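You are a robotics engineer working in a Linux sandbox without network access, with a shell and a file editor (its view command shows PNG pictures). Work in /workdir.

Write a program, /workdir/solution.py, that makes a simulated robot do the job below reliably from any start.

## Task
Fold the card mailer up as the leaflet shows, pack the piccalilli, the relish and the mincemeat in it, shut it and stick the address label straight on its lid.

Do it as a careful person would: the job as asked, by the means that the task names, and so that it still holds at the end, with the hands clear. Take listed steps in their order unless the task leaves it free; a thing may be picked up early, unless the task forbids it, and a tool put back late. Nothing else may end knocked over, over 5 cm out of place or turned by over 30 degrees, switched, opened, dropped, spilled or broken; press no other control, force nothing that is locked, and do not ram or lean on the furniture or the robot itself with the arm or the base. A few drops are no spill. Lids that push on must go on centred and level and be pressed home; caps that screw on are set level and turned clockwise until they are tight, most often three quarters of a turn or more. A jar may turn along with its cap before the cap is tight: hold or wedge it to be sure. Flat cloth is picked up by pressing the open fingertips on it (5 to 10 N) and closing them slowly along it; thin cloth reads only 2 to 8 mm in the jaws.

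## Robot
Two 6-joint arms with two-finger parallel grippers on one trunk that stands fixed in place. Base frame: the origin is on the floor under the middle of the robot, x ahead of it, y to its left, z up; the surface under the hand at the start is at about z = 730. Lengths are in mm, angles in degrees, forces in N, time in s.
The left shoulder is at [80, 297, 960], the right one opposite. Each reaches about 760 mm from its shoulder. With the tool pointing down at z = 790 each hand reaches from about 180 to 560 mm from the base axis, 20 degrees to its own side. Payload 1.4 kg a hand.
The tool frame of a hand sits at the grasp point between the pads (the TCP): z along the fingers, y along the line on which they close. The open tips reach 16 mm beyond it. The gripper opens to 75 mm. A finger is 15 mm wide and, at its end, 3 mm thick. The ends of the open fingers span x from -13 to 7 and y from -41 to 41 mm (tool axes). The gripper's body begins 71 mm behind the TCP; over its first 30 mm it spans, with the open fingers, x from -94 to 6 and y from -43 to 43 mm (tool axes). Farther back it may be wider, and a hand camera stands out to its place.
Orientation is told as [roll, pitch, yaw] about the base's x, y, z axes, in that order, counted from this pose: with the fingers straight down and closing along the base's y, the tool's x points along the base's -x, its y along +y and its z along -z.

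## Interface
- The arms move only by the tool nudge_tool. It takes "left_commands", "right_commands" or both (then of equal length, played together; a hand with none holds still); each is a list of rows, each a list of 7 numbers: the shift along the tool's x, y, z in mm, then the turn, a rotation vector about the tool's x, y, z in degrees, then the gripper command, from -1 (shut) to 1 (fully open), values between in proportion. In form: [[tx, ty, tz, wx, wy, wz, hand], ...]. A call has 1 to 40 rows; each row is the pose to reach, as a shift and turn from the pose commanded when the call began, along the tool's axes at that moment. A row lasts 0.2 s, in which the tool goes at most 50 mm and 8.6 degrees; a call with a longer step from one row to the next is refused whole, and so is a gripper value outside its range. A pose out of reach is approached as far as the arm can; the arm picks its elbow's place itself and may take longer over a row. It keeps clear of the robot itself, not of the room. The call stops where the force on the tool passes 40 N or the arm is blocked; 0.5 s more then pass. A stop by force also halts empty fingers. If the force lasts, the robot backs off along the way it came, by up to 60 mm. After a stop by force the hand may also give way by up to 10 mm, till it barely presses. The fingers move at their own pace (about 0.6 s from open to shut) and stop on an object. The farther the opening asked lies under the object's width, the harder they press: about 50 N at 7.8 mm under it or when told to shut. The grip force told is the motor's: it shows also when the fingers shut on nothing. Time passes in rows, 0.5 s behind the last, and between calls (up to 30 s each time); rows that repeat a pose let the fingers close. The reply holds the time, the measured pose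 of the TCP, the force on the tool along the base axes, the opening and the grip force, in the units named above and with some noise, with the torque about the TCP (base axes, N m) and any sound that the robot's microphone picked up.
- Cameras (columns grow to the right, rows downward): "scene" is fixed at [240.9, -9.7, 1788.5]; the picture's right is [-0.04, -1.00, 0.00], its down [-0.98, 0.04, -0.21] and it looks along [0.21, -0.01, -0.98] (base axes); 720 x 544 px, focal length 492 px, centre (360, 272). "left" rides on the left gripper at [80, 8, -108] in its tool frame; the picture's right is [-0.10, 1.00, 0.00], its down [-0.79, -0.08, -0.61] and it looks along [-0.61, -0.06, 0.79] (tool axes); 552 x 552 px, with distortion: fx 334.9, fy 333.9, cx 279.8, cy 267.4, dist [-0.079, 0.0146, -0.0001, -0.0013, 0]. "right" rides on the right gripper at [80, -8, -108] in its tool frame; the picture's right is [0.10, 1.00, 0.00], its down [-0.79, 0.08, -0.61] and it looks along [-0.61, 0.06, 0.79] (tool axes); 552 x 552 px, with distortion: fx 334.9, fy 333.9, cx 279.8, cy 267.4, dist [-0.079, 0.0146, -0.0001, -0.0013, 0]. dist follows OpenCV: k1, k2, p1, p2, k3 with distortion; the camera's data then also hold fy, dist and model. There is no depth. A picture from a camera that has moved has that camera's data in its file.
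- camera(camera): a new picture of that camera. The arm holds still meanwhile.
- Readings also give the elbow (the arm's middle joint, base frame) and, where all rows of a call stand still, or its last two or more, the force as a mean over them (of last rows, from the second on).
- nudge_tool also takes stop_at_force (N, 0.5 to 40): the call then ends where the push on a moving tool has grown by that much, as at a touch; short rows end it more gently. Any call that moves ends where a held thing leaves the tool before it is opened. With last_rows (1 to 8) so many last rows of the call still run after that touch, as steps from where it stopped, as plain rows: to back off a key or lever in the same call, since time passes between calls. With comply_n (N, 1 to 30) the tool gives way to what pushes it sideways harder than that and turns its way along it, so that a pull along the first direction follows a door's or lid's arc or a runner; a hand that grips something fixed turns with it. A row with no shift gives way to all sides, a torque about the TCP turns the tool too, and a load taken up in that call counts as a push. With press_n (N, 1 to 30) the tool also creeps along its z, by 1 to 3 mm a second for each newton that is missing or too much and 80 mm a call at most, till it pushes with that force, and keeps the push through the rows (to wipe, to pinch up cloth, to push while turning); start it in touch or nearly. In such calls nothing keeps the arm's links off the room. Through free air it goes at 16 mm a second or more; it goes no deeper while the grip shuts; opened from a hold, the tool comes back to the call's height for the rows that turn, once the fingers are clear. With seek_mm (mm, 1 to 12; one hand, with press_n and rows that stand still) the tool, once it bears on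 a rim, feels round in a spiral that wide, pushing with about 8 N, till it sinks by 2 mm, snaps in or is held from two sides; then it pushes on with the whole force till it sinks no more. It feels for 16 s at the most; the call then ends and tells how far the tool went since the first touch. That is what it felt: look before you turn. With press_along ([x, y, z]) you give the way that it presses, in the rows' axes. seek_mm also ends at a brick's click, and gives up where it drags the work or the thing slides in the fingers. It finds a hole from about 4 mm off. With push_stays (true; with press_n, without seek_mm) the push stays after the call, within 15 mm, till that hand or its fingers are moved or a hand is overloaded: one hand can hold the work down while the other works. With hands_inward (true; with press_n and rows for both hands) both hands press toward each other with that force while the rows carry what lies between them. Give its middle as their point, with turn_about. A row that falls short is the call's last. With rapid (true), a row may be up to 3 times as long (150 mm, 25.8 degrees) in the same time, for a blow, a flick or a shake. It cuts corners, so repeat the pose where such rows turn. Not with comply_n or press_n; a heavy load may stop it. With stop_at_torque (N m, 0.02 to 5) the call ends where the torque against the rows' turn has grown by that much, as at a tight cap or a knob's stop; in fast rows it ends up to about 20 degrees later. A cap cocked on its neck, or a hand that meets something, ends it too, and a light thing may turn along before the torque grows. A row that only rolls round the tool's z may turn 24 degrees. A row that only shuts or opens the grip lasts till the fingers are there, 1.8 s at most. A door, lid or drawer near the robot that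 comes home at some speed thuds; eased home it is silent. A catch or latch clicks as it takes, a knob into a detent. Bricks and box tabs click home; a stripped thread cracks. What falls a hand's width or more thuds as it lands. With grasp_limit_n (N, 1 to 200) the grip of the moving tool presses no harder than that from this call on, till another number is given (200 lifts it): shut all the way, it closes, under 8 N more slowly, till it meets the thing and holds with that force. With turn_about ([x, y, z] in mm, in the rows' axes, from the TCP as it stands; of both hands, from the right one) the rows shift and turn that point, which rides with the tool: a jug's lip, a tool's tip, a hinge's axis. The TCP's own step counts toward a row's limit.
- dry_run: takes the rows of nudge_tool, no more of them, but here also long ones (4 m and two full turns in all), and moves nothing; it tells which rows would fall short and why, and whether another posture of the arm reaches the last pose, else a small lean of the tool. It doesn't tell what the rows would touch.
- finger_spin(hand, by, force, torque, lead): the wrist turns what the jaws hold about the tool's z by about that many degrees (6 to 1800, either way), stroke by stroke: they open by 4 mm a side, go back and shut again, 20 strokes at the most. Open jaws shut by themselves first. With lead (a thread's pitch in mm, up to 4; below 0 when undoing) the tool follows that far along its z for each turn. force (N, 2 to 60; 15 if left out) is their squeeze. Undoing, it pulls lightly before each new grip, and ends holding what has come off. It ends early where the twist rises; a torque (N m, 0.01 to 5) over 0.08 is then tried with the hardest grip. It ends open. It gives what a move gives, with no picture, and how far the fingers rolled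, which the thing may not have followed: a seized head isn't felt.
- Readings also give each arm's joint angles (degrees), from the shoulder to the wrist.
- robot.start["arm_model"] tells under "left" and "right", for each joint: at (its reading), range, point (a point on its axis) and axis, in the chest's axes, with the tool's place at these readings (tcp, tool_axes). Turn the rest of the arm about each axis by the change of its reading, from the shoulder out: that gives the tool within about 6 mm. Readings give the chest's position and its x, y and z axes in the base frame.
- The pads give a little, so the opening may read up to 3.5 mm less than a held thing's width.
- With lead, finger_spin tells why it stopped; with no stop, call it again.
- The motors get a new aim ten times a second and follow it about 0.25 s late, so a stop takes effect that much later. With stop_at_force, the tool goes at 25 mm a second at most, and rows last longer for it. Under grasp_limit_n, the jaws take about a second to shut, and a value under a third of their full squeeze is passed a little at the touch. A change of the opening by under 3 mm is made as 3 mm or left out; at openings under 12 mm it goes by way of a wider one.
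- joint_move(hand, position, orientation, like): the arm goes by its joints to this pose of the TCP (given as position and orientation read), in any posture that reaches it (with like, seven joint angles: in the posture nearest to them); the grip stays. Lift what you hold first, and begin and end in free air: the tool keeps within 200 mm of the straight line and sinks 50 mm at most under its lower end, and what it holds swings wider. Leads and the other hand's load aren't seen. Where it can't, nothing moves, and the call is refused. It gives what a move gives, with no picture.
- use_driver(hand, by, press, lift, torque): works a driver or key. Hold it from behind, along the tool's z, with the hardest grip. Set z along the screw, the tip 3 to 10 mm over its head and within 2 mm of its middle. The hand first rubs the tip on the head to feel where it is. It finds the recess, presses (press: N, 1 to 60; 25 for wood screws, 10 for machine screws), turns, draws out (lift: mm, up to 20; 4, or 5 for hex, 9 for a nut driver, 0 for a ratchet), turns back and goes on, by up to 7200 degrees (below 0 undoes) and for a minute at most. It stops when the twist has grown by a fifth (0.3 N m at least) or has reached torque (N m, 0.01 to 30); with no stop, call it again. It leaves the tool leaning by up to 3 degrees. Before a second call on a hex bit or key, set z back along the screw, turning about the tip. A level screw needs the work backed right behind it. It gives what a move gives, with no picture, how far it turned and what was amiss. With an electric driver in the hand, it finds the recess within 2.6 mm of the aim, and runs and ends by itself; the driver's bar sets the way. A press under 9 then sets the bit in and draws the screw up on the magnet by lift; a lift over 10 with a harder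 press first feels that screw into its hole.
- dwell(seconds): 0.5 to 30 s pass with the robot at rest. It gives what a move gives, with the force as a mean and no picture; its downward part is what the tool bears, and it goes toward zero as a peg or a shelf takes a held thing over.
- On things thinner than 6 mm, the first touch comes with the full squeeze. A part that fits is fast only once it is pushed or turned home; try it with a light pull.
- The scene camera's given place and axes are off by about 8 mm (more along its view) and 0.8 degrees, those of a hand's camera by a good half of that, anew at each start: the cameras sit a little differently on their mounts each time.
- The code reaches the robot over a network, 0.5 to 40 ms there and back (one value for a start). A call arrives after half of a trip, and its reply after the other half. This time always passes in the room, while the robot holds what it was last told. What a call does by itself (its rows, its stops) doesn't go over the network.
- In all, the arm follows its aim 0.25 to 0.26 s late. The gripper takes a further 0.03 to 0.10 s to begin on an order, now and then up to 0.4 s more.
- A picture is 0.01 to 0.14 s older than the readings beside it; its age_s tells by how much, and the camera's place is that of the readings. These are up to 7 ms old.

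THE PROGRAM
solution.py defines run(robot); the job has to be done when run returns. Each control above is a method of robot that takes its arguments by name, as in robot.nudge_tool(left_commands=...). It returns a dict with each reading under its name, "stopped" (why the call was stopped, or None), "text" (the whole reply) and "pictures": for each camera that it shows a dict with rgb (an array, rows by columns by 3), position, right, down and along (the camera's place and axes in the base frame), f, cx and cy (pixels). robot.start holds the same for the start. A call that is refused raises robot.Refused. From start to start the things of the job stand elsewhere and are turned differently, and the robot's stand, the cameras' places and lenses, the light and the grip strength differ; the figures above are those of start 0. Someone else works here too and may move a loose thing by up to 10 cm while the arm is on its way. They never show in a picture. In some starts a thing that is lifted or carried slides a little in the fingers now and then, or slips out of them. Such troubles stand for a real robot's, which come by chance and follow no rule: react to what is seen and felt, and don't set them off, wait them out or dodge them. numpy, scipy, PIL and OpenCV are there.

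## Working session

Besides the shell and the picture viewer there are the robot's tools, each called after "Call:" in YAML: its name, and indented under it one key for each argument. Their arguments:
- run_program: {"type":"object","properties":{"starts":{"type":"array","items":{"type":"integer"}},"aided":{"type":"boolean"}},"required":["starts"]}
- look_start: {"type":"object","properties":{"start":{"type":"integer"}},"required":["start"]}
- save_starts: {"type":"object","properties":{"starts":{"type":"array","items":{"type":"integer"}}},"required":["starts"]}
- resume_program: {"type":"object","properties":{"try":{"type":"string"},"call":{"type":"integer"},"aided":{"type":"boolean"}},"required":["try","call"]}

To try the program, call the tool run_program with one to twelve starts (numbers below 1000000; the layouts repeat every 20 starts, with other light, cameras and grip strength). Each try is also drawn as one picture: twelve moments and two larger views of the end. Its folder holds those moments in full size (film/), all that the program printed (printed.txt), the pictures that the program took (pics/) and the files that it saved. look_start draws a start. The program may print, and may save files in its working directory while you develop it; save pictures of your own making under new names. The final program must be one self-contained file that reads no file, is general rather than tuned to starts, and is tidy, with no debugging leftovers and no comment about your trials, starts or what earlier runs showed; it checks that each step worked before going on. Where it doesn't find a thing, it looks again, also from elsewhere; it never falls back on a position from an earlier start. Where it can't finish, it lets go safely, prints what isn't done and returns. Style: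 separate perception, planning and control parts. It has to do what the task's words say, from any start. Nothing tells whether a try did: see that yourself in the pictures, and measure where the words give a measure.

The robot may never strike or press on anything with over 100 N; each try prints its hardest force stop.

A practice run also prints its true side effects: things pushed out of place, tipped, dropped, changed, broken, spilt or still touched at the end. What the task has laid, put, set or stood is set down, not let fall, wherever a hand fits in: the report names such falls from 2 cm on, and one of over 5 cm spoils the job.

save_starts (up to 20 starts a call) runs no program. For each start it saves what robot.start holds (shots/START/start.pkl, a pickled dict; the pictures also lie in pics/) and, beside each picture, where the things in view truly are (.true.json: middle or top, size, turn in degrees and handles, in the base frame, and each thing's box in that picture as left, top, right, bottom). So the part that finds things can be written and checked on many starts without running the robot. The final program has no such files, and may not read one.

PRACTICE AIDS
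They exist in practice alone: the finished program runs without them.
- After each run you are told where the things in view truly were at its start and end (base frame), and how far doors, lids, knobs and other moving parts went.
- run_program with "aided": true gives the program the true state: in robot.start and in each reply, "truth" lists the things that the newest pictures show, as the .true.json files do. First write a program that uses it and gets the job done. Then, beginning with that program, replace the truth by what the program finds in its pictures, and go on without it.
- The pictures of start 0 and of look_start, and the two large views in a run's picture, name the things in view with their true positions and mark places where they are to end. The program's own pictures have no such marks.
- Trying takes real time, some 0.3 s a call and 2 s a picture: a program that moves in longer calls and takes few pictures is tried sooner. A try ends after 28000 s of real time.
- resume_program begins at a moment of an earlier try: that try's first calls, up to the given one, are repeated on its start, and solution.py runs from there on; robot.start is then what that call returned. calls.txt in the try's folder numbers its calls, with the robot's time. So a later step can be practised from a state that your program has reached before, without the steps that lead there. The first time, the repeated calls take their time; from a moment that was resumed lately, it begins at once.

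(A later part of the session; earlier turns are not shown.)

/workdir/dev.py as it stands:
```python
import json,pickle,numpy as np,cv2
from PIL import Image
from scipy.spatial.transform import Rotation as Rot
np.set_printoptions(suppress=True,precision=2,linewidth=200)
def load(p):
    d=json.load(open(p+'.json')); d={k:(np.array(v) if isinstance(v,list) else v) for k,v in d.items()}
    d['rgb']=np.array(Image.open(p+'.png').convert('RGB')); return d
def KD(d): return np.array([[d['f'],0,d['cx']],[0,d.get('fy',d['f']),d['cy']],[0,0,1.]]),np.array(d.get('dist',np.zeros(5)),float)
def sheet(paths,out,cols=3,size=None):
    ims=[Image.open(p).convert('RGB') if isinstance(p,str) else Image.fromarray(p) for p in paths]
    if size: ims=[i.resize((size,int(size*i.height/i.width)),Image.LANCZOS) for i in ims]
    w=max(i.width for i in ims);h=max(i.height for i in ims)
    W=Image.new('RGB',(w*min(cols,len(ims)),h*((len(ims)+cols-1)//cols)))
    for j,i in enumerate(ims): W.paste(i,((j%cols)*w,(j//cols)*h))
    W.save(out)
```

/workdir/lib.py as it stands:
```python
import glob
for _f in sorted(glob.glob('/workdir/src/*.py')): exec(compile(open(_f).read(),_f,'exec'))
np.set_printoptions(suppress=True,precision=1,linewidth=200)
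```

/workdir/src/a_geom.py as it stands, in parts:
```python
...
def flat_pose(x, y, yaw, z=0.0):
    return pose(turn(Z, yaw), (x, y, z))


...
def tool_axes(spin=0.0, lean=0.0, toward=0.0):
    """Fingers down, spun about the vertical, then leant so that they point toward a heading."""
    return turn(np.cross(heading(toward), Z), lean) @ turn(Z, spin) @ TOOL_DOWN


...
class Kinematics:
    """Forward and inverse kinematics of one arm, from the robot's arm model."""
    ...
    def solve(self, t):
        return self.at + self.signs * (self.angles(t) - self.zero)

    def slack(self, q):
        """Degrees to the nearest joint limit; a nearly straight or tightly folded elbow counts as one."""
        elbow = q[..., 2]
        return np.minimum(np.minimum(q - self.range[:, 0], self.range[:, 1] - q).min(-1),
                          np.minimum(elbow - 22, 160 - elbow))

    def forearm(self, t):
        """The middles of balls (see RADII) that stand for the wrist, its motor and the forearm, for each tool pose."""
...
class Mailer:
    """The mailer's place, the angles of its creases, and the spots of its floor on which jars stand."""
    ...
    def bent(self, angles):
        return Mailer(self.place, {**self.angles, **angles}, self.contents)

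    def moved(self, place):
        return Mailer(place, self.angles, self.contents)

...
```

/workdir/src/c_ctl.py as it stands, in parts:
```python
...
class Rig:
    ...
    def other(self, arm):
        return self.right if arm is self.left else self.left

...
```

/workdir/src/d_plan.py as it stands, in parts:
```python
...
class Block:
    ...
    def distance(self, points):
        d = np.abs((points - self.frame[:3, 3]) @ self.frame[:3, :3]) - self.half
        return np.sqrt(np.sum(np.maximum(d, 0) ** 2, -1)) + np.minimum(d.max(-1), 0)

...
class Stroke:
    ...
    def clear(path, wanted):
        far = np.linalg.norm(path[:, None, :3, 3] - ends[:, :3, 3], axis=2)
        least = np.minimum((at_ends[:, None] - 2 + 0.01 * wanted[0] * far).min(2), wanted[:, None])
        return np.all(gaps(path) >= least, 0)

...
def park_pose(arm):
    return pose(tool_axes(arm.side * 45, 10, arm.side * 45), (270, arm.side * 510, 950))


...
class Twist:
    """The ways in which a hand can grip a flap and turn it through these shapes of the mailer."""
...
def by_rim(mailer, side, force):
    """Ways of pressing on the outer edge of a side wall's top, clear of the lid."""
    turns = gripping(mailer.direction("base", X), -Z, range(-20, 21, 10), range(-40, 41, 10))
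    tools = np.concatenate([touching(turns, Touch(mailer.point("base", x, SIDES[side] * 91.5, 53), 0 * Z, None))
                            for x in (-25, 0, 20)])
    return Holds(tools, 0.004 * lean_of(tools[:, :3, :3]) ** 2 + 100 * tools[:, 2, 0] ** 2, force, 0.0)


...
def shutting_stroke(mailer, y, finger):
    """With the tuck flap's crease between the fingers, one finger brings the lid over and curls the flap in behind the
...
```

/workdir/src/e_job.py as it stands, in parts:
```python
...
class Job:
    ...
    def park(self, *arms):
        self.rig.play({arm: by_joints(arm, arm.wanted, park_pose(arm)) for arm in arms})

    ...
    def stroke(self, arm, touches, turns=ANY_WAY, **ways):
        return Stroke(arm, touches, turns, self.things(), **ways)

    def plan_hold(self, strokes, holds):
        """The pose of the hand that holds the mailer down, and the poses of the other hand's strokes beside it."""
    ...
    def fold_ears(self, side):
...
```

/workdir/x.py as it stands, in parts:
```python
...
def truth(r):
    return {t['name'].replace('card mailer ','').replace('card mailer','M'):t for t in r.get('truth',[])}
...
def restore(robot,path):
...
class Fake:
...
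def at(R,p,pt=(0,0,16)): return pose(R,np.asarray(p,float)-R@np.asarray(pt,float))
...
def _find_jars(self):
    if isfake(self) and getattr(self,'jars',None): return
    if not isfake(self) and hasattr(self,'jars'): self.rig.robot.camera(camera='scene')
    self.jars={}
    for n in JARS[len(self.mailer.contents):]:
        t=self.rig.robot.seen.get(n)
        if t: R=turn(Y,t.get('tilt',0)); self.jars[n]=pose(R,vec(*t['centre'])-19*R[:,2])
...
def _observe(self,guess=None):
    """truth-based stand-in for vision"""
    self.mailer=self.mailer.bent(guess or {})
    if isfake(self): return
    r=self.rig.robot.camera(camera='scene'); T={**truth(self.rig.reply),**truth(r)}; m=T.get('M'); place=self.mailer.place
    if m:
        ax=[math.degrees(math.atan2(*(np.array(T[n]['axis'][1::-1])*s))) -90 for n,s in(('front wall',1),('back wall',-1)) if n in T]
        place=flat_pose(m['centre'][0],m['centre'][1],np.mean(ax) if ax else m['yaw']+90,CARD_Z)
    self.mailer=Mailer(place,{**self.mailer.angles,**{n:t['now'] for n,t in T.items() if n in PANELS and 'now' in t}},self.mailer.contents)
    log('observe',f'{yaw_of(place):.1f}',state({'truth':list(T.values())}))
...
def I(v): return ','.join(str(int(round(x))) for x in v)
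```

View /workdir/v/s.png

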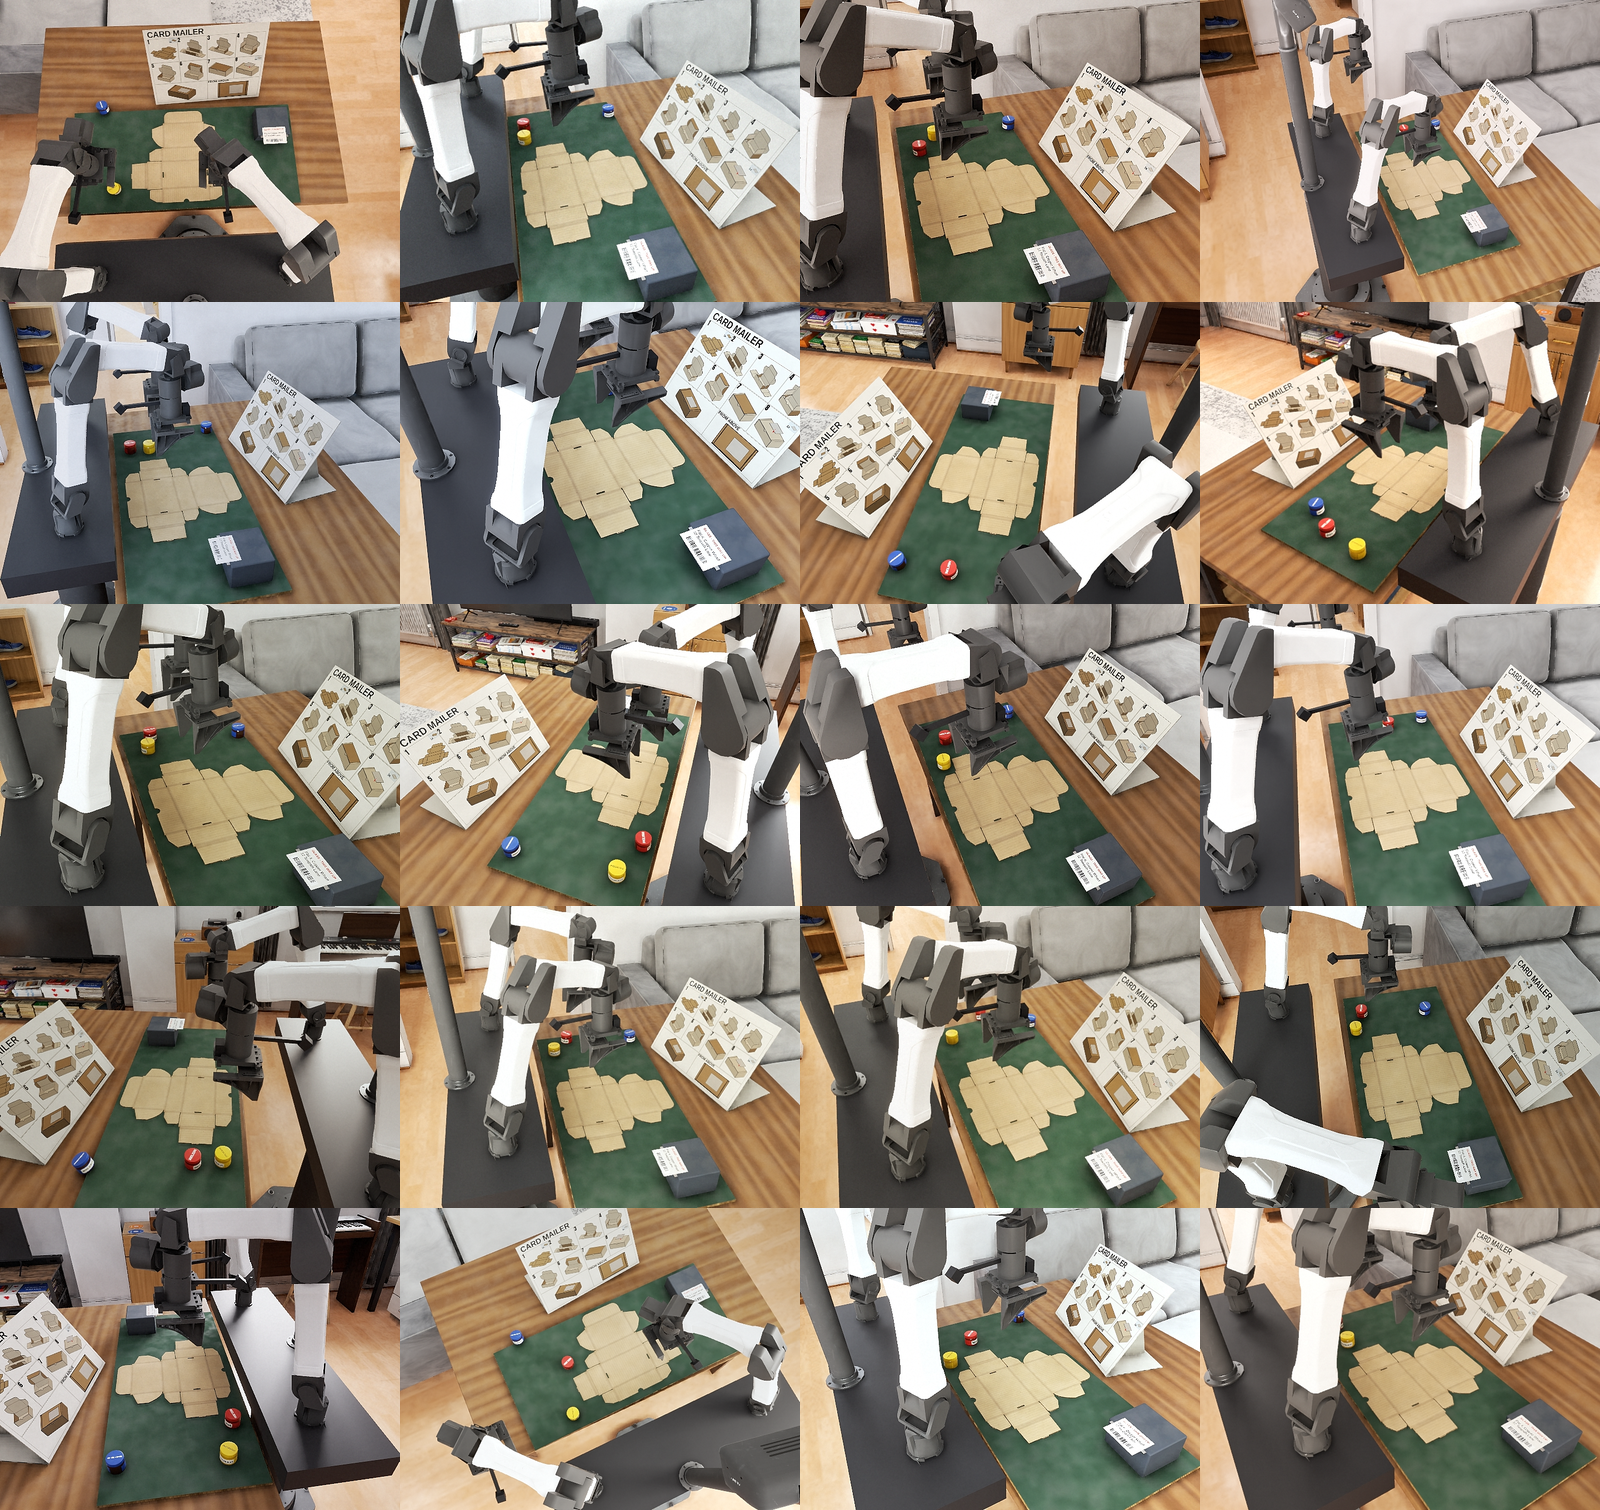

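```bash
cd /workdir && cat >> x.py <<'E'
def layout(s):
    import glob
    seen={}
    for f in glob.glob(f'/workdir/shots/{s}/pics/*.true.json'):
        d=json.load(open(f)); seen.update(truth({'truth':d if isinstance(d,list) else d.get('things',d)}))
    return seen
def fake_job(s):
    r=Fake(0); r.start=pickle.load(open(f'/workdir/shots/{s}/start.pkl','rb')); r.seen=layout(s)
    Rig.send=fake_send; Rig.note=lambda s,r: r
    job=Job(r); m=r.seen['M']; job.home=flat_pose(*m['centre'][:2],m['yaw']+90,CARD_Z); job.mailer=Mailer(job.home); _find_jars(job)
    job.park(job.left,job.right)
    return job
E
cat > t.py <<'E'
from x import *
costs=[]
Job.note=lambda self,what,arm,cost,tools: costs.append(cost) if cost else 0
for s in map(int,sys.argv[1:]):
    job=fake_job(s); out=[]; t0=time.time()
    def step(n,f,after):
        costs.clear()
        try: f(); out.append(n+':'+','.join(f'{c:.0f}' for c in costs))
        except Trouble as e:
            out.append(n+':FAIL '+str(e)[4:44].replace(' ','_')); 
            for a in (job.left,job.right): a.wanted=park_pose(a); a.push=0*Z; a.told=a.wanted
        job.observe(after)
    step('edge',job.raise_front_edge,{'front wall':10})
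    step('lid',job.raise_lid,{'back wall':45})
    step('fw',job.fold_front_wall,{'front wall':80})
    step('bw',job.fold_back_wall,{'back wall':84})
    step('er',lambda:job.fold_ears('right'),{'right front ear':85,'right back ear':85})
    step('el',lambda:job.fold_ears('left'),{'left front ear':85,'left back ear':85,'front wall':76,'back wall':74})
    step('s1',job.fold_first_side,{'front wall':90,'back wall':90,'lid':-28,'right outer wall':90,'right wall top':90,'right inner wall':90})
    step('s2',job.fold_second_side,{})
    print('L',s,I(job.home[:2,3]),*out,f'sim {job.rig.robot.t:.0f} cpu {time.time()-t0:.0f}',flush=True)
E
export OMP_NUM_THREADS=1 OPENBLAS_NUM_THREADS=1; (python t.py 0 1 2 3 4 5 6 7 8 9 > /tmp/a.txt 2>&1 &  python t.py 10 11 12 13 14 15 16 17 18 19 > /tmp/b.txt 2>&1; wait); cat /tmp/a.txt /tmp/b.txt | grep -v "ARMS\|PLATF"; cat /tmp/a.txt /tmp/b.txt | grep -c "ARMS\|PLATF"
```

```text
L 0 388,18 edge: lid:39 fw:16 bw:79 er:35 el:32 s1:52,4 s2:22 sim 476 cpu 22
L 1 290,-125 edge: lid:39 fw:FAIL right_hand_has_no_room_at_[_174._-167.__ bw:FAIL right_hand_has_no_room_at_[_236._-200.__ er:44 el:59 s1:FAIL right_hand_has_no_room_at_[_268._-221.__ s2:20 sim 267 cpu 14
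L 2 347,-30 edge: lid:38 fw:16 bw:102 er:37 el:33 s1:40,3 s2:20 sim 487 cpu 22
L 3 349,-8 edge: lid:38 fw:16 bw:47 er:37 el:35 s1:39,3 s2:20 sim 492 cpu 23
L 4 308,-75 edge: lid:42 fw:FAIL right_hand_has_no_room_at_[_192._-117.__ bw:129 er:43 el:39 s1:FAIL right_hand_has_no_room_at_[_286._-170.__ s2:20 sim 332 cpu 20
L 5 295,-37 edge: lid:40 fw:FAIL right_hand_has_no_room_at_[178._-77._748 bw:FAIL right_hand_has_no_room_at_[_240._-111.__ er:55 el:39 s1:FAIL right_hand_has_no_room_at_[_270._-221.__ s2:19 sim 265 cpu 16
L 6 386,-10 edge: lid:37 fw:16 bw:70 er:35 el:33 s1:44,3 s2:20 sim 475 cpu 23
L 7 357,18 edge: lid:37 fw:16 bw:51 er:38 el:34 s1:37,3 s2:19 sim 473 cpu 23
L 8 341,-46 edge: lid:32 fw:17 bw:103 er:39 el:32 s1:39,3 s2:19 sim 490 cpu 23
L 9 339,-49 edge: lid:34 fw:17 bw:103 er:39 el:36 s1:41,3 s2:20 sim 491 cpu 24
L 10 391,-155 edge: lid:39 fw:19 bw:FAIL right_hand_has_no_room_at_[_484._-219.__ er:36 el:35 s1:149,6 s2:FAIL left_hand_cannot_reach_[_336._-188.__783 sim 371 cpu 16
L 11 402,-32 edge: lid:38 fw:16 bw:70 er:35 el:33 s1:49,3 s2:23 sim 477 cpu 21
L 12 445,-100 edge: lid:40 fw:16 bw:FAIL right_hand_has_no_room_at_[_539._-162.__ er:35 el:36 s1:797,6 s2:27 sim 405 cpu 16
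L 13 344,-69 edge: lid:44 fw:17 bw:104 er:38 el:32 s1:42,3 s2:19 sim 484 cpu 23
L 14 351,-105 edge: lid:40 fw:20 bw:69 er:38 el:36 s1:42,3 s2:20 sim 486 cpu 22
L 15 401,23 edge: lid:39 fw:16 bw:69 er:35 el:30 s1:48,3 s2:20 sim 478 cpu 26
L 16 285,-53 edge: lid:46 fw:FAIL right_hand_has_no_room_at_[169._-95._748 bw:FAIL right_hand_has_no_room_at_[_231._-128.__ er:63 el:40 s1:FAIL right_hand_has_no_room_at_[_263._-237.__ s2:20 sim 262 cpu 15
L 17 386,6 edge: lid:37 fw:16 bw:92 er:36 el:37 s1:58,3 s2:20 sim 482 cpu 23
L 18 342,-103 edge: lid:44 fw:19 bw:106 er:37 el:35 s1:42,3 s2:20 sim 492 cpu 24
L 19 349,-146 edge: lid:40 fw:19 bw:FAIL right_hand_has_no_room_at_[_442._-210.__ er:37 el:39 s1:46,3 s2:20 sim 425 cpu 19
34
```

```bash
cd /workdir && cp t.py lay.py && python - <<'E'
s=open('t.py').read()
s=s.replace("for s in map(int,sys.argv[1:]):","for s in [(int(x),y) for x in sys.argv[1:] for y in (-110,-70,-30,10)]:").replace("job=fake_job(s);","job=fake_job(2); job.jars={}; job.home=flat_pose(*s,0,CARD_Z); job.mailer=Mailer(job.home);")
open('t.py','w').write(s)
E
export OMP_NUM_THREADS=1 OPENBLAS_NUM_THREADS=1; (python t.py 325 340 > /tmp/a.txt 2>&1 &  python t.py 355 370 385 > /tmp/b.txt 2>&1; wait); cat /tmp/a.txt /tmp/b.txt | cut -c1-150
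```

```text
   PLATFORM gap right 1
   PLATFORM gap right -2
   PLATFORM gap right -2
Traceback (most recent call last):
  File "/workdir/t.py", line 20, in <module>
    step('s2',job.fold_second_side,{})
    ~~~~^^^^^^^^^^^^^^^^^^^^^^^^^^^^^^
  File "/workdir/t.py", line 8, in step
    try: f(); out.append(n+':'+','.join(f'{c:.0f}' for c in costs))
         ~^^
  File "/workdir/src/e_job.py", line 312, in fold_second_side
    jars = apply(inverse(mailer.place), [jar[:3, 3] for jar in self.jars.values()])
  File "/workdir/src/a_geom.py", line 55, in apply
    return np.asarray(points, float) @ t[:3, :3].T + t[:3, 3]
           ~~~~~~~~~~~~~~~~~~~~~~~~~~^~~~~~~~~~~~~
ValueError: matmul: Input operand 1 has a mismatch in its core dimension 0, with gufunc signature (n?,k),(k,m?)->(n?,m?) (size 3 is different from 0)
Traceback (most recent call last):
  File "/workdir/t.py", line 20, in <module>
    step('s2',job.fold_second_side,{})
    ~~~~^^^^^^^^^^^^^^^^^^^^^^^^^^^^^^
  File "/workdir/t.py", line 8, in step
    try: f(); out.append(n+':'+','.join(f'{c:.0f}' for c in costs))
         ~^^
  File "/workdir/src/e_job.py", line 312, in fold_second_side
    jars = apply(inverse(mailer.place), [jar[:3, 3] for jar in self.jars.values()])
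  File "/workdir/src/a_geom.py", line 55, in apply
    return np.asarray(points, float) @ t[:3, :3].T + t[:3, 3]
           ~~~~~~~~~~~~~~~~~~~~~~~~~~^~~~~~~~~~~~~
ValueError: matmul: Input operand 1 has a mismatch in its core dimension 0, with gufunc signature (n?,k),(k,m?)->(n?,m?) (size 3 is different from 0)
```

```bash
cd /workdir && sed -i "/step('s2'/d" t.py
export OMP_NUM_THREADS=1 OPENBLAS_NUM_THREADS=1; (python t.py 325 340 > /tmp/a.txt 2>&1 &  python t.py 355 370 385 > /tmp/b.txt 2>&1; wait); cat /tmp/a.txt /tmp/b.txt | grep -v PLATF| cut -c1-150
```

```text
L (325, -110) 325,-110 edge: lid:39 fw:26 bw:111 er:37 el:39 s1:FAIL right_hand_has_no_room_at_[_303._-204.__ sim 286 cpu 18
L (325, -70) 325,-70 edge: lid:39 fw:24 bw:105 er:40 el:36 s1:58,3 sim 396 cpu 21
L (325, -30) 325,-30 edge: lid:38 fw:24 bw:102 er:40 el:35 s1:59,3 sim 398 cpu 20
L (325, 10) 325,10 edge: lid:38 fw:23 bw:42 er:37 el:39 s1:57,3 sim 401 cpu 26
L (340, -110) 340,-110 edge: lid:40 fw:19 bw:107 er:38 el:38 s1:45,3 sim 396 cpu 23
L (340, -70) 340,-70 edge: lid:30 fw:18 bw:104 er:38 el:35 s1:44,3 sim 394 cpu 21
L (340, -30) 340,-30 edge: lid:37 fw:17 bw:100 er:38 el:33 s1:40,3 sim 399 cpu 21
L (340, 10) 340,10 edge: lid:37 fw:16 bw:52 er:35 el:36 s1:39,3 sim 399 cpu 21
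L (355, -110) 355,-110 edge: lid:40 fw:19 bw:64 er:37 el:37 s1:43,3 sim 393 cpu 20
L (355, -70) 355,-70 edge: lid:39 fw:17 bw:105 er:38 el:34 s1:39,3 sim 392 cpu 19
L (355, -30) 355,-30 edge: lid:38 fw:16 bw:57 er:36 el:33 s1:39,3 sim 391 cpu 19
L (355, 10) 355,10 edge: lid:37 fw:16 bw:53 er:35 el:35 s1:39,3 sim 389 cpu 22
L (370, -110) 370,-110 edge: lid:39 fw:19 bw:FAIL right_hand_has_no_room_at_[_464._-172.__ er:37 el:35 s1:47,3 sim 330 cpu 17
L (370, -70) 370,-70 edge: lid:37 fw:16 bw:87 er:37 el:32 s1:41,3 sim 386 cpu 21
L (370, -30) 370,-30 edge: lid:37 fw:16 bw:56 er:36 el:32 s1:40,3 sim 386 cpu 20
L (370, 10) 370,10 edge: lid:36 fw:16 bw:55 er:35 el:33 s1:41,3 sim 386 cpu 19
L (385, -110) 385,-110 edge: lid:40 fw:18 bw:FAIL right_hand_has_no_room_at_[_479._-172.__ er:36 el:35 s1:52,3 sim 327 cpu 15
L (385, -70) 385,-70 edge: lid:39 fw:16 bw:85 er:36 el:34 s1:45,3 sim 398 cpu 19
L (385, -30) 385,-30 edge: lid:37 fw:16 bw:83 er:35 el:32 s1:44,3 sim 388 cpu 18
L (385, 10) 385,10 edge: lid:37 fw:16 bw:80 er:36 el:32 s1:47,3 sim 385 cpu 19
```

```bash
cd /workdir && python - <<'E'
from dev import *
import glob
ims=[]
for s in range(20):
    f=f'shots/{s}/pics/000_left'
    d=json.load(open(f+'.true.json')); d=d if isinstance(d,list) else d.get('things',d)
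    for t in d:
        if t['name'] in('piccalilli','relish','mincemeat'):
            k=[k for k in t if 'box' in k]
            if not k: continue
            b=t[k[0]]; c=((b[0]+b[2])/2,(b[1]+b[3])/2)
            ims.append(np.array(Image.open(f+'.png').convert('RGB').crop((c[0]-45,c[1]-45,c[0]+45,c[1]+45)).resize((200,200),Image.LANCZOS)))
print(len(ims),d[-1])
if ims: sheet(ims[:28],'v/s.png',7)
else: sheet([f'shots/{s}/pics/000_left.png' for s in (0,3,6,12,14,17)],'v/s.png',3,480)
E
```

```text
50 {'name': 'card mailer right inner wall', 'centre': [347.0, -322.0, 740.0], 'handles': [[346.0, -341.0, 740.0]], 'moves': 'turns', 'axis': [-1.0, 0.01, 0.0], 'pivot': [347.0, -297.0, 740.0], 'now': -0.0, 'shut_open': [90.0, 0.0]}
```

View /workdir/v/s.png

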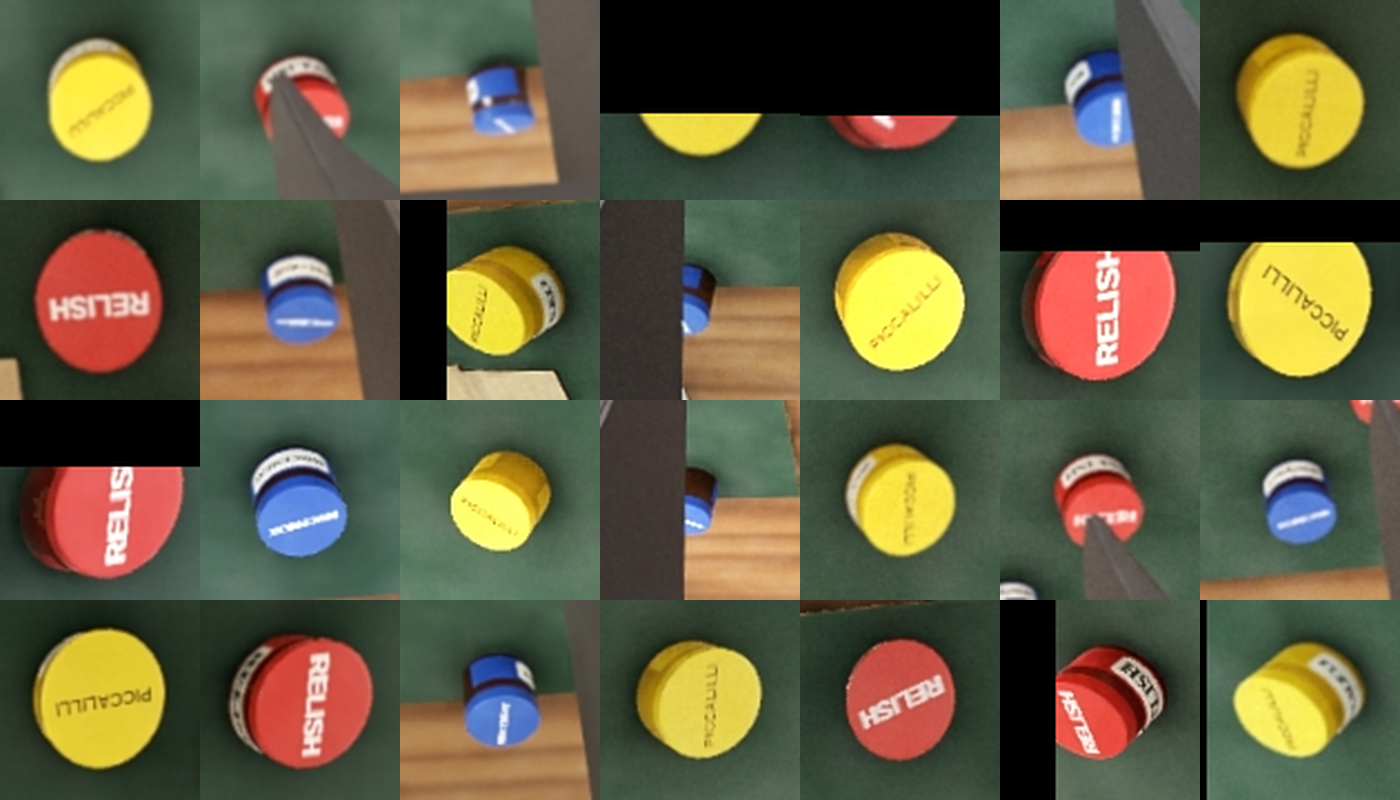

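```bash
cd /workdir && cat > t.py <<'E'
from x import *
job=restore(None,'072_start2/rw'); self=job
costs=[]
Job.note=lambda self,what,arm,cost,tools: costs.append(cost) if cost else 0
Job.things=lambda self: np.zeros((1,3))
m0=job.mailer
for x in map(int,sys.argv[1:]):
  for y in (-140,-60,0,60,120):
    out=[]
    for arm in (job.left,job.right):
        holder=job.rig.other(arm)
        mailer=m0.moved(flat_pose(x,y,0,CARD_Z)); lid=-29
        shapes = [mailer.bent({"lid": lid + (-42 - lid) * share, "tuck flap": 108 * share}) for share in np.linspace(0, 1, 6)]
        try: self.plan_hold([Twist(arm, "tuck flap", shapes, self.things())], by_rim(mailer, holder.hand, 14)); out.append(round(costs[-1]))
        except Trouble: out.append('-')
        mailer=mailer.bent({'tuck flap':55}); best='-'
        for f in (1,-1):
            try: self.plan_hold([self.stroke(arm, *shutting_stroke(mailer, 20*arm.side, f), turning=22)], by_rim(mailer, holder.hand, 14)); best=f'{costs[-1]:.0f}({f})'
            except Trouble: pass
        out.append(best)
    lab=[]
    for h in (20,35,50,65):
        T=at(tool_axes(h-90,90-22,h),vec(x-19,y-20,797)); lab.append(int(min(job.right.kin.slack(job.right.cal.solve(T)),(PLATFORM.distance(job.right.kin.forearm(T[None]))-Kinematics.RADII).min())))
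    print(x,y,'left',out[:2],'right',out[2:],'label',lab,flush=True)
E
export OMP_NUM_THREADS=1 OPENBLAS_NUM_THREADS=1; (python t.py 335 375 > /tmp/a.txt 2>&1 &  python t.py 400 425 > /tmp/b.txt 2>&1; wait); cat /tmp/a.txt /tmp/b.txt
```

```text
335 -140 left [34, '21(-1)'] right ['-', '-'] label [-56, -35, -7, 4]
335 -60 left [22, '21(-1)'] right [36, '41(1)'] label [-23, -27, -12, 2]
335 0 left [22, '28(-1)'] right [21, '28(1)'] label [-18, -16, -9, 6]
335 60 left [38, '41(-1)'] right [21, '21(1)'] label [-18, -15, -4, 10]
335 120 left ['-', '-'] right [31, '21(1)'] label [-18, -12, 2, 17]
375 -140 left ['-', '-'] right ['-', '94(-1)'] label [-31, -15, 0, 13]
375 -60 left ['-', '21(-1)'] right ['-', '91(-1)'] label [-15, -12, 0, 11]
375 0 left ['-', '27(-1)'] right ['-', '27(1)'] label [-12, -6, 3, 14]
375 60 left ['-', '31(-1)'] right ['-', '22(1)'] label [-7, 0, 9, 19]
375 120 left ['-', '94(1)'] right ['-', '-'] label [-2, 6, 17, 23]
400 -140 left ['-', '-'] right ['-', '33(-1)'] label [-20, -6, 6, 19]
400 -60 left ['-', '23(-1)'] right ['-', '42(-1)'] label [-11, -5, 7, 17]
400 0 left ['-', '27(-1)'] right ['-', '27(1)'] label [-4, 2, 8, 20]
400 60 left ['-', '28(-1)'] right ['-', '24(1)'] label [3, 11, 13, 23]
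400 120 left ['-', '34(-1)'] right ['-', '-'] label [9, 20, 21, 27]
425 -140 left ['-', '-'] right ['-', '28(-1)'] label [-11, 1, 11, 25]
425 -60 left ['-', '-'] right ['-', '38(-1)'] label [-2, 1, 12, 23]
425 0 left ['-', '-'] right ['-', '-'] label [8, 6, 14, 26]
425 60 left ['-', '29(-1)'] right ['-', '-'] label [14, 14, 18, 28]
425 120 left ['-', '30(-1)'] right ['-', '-'] label [11, 21, 24, 32]
```

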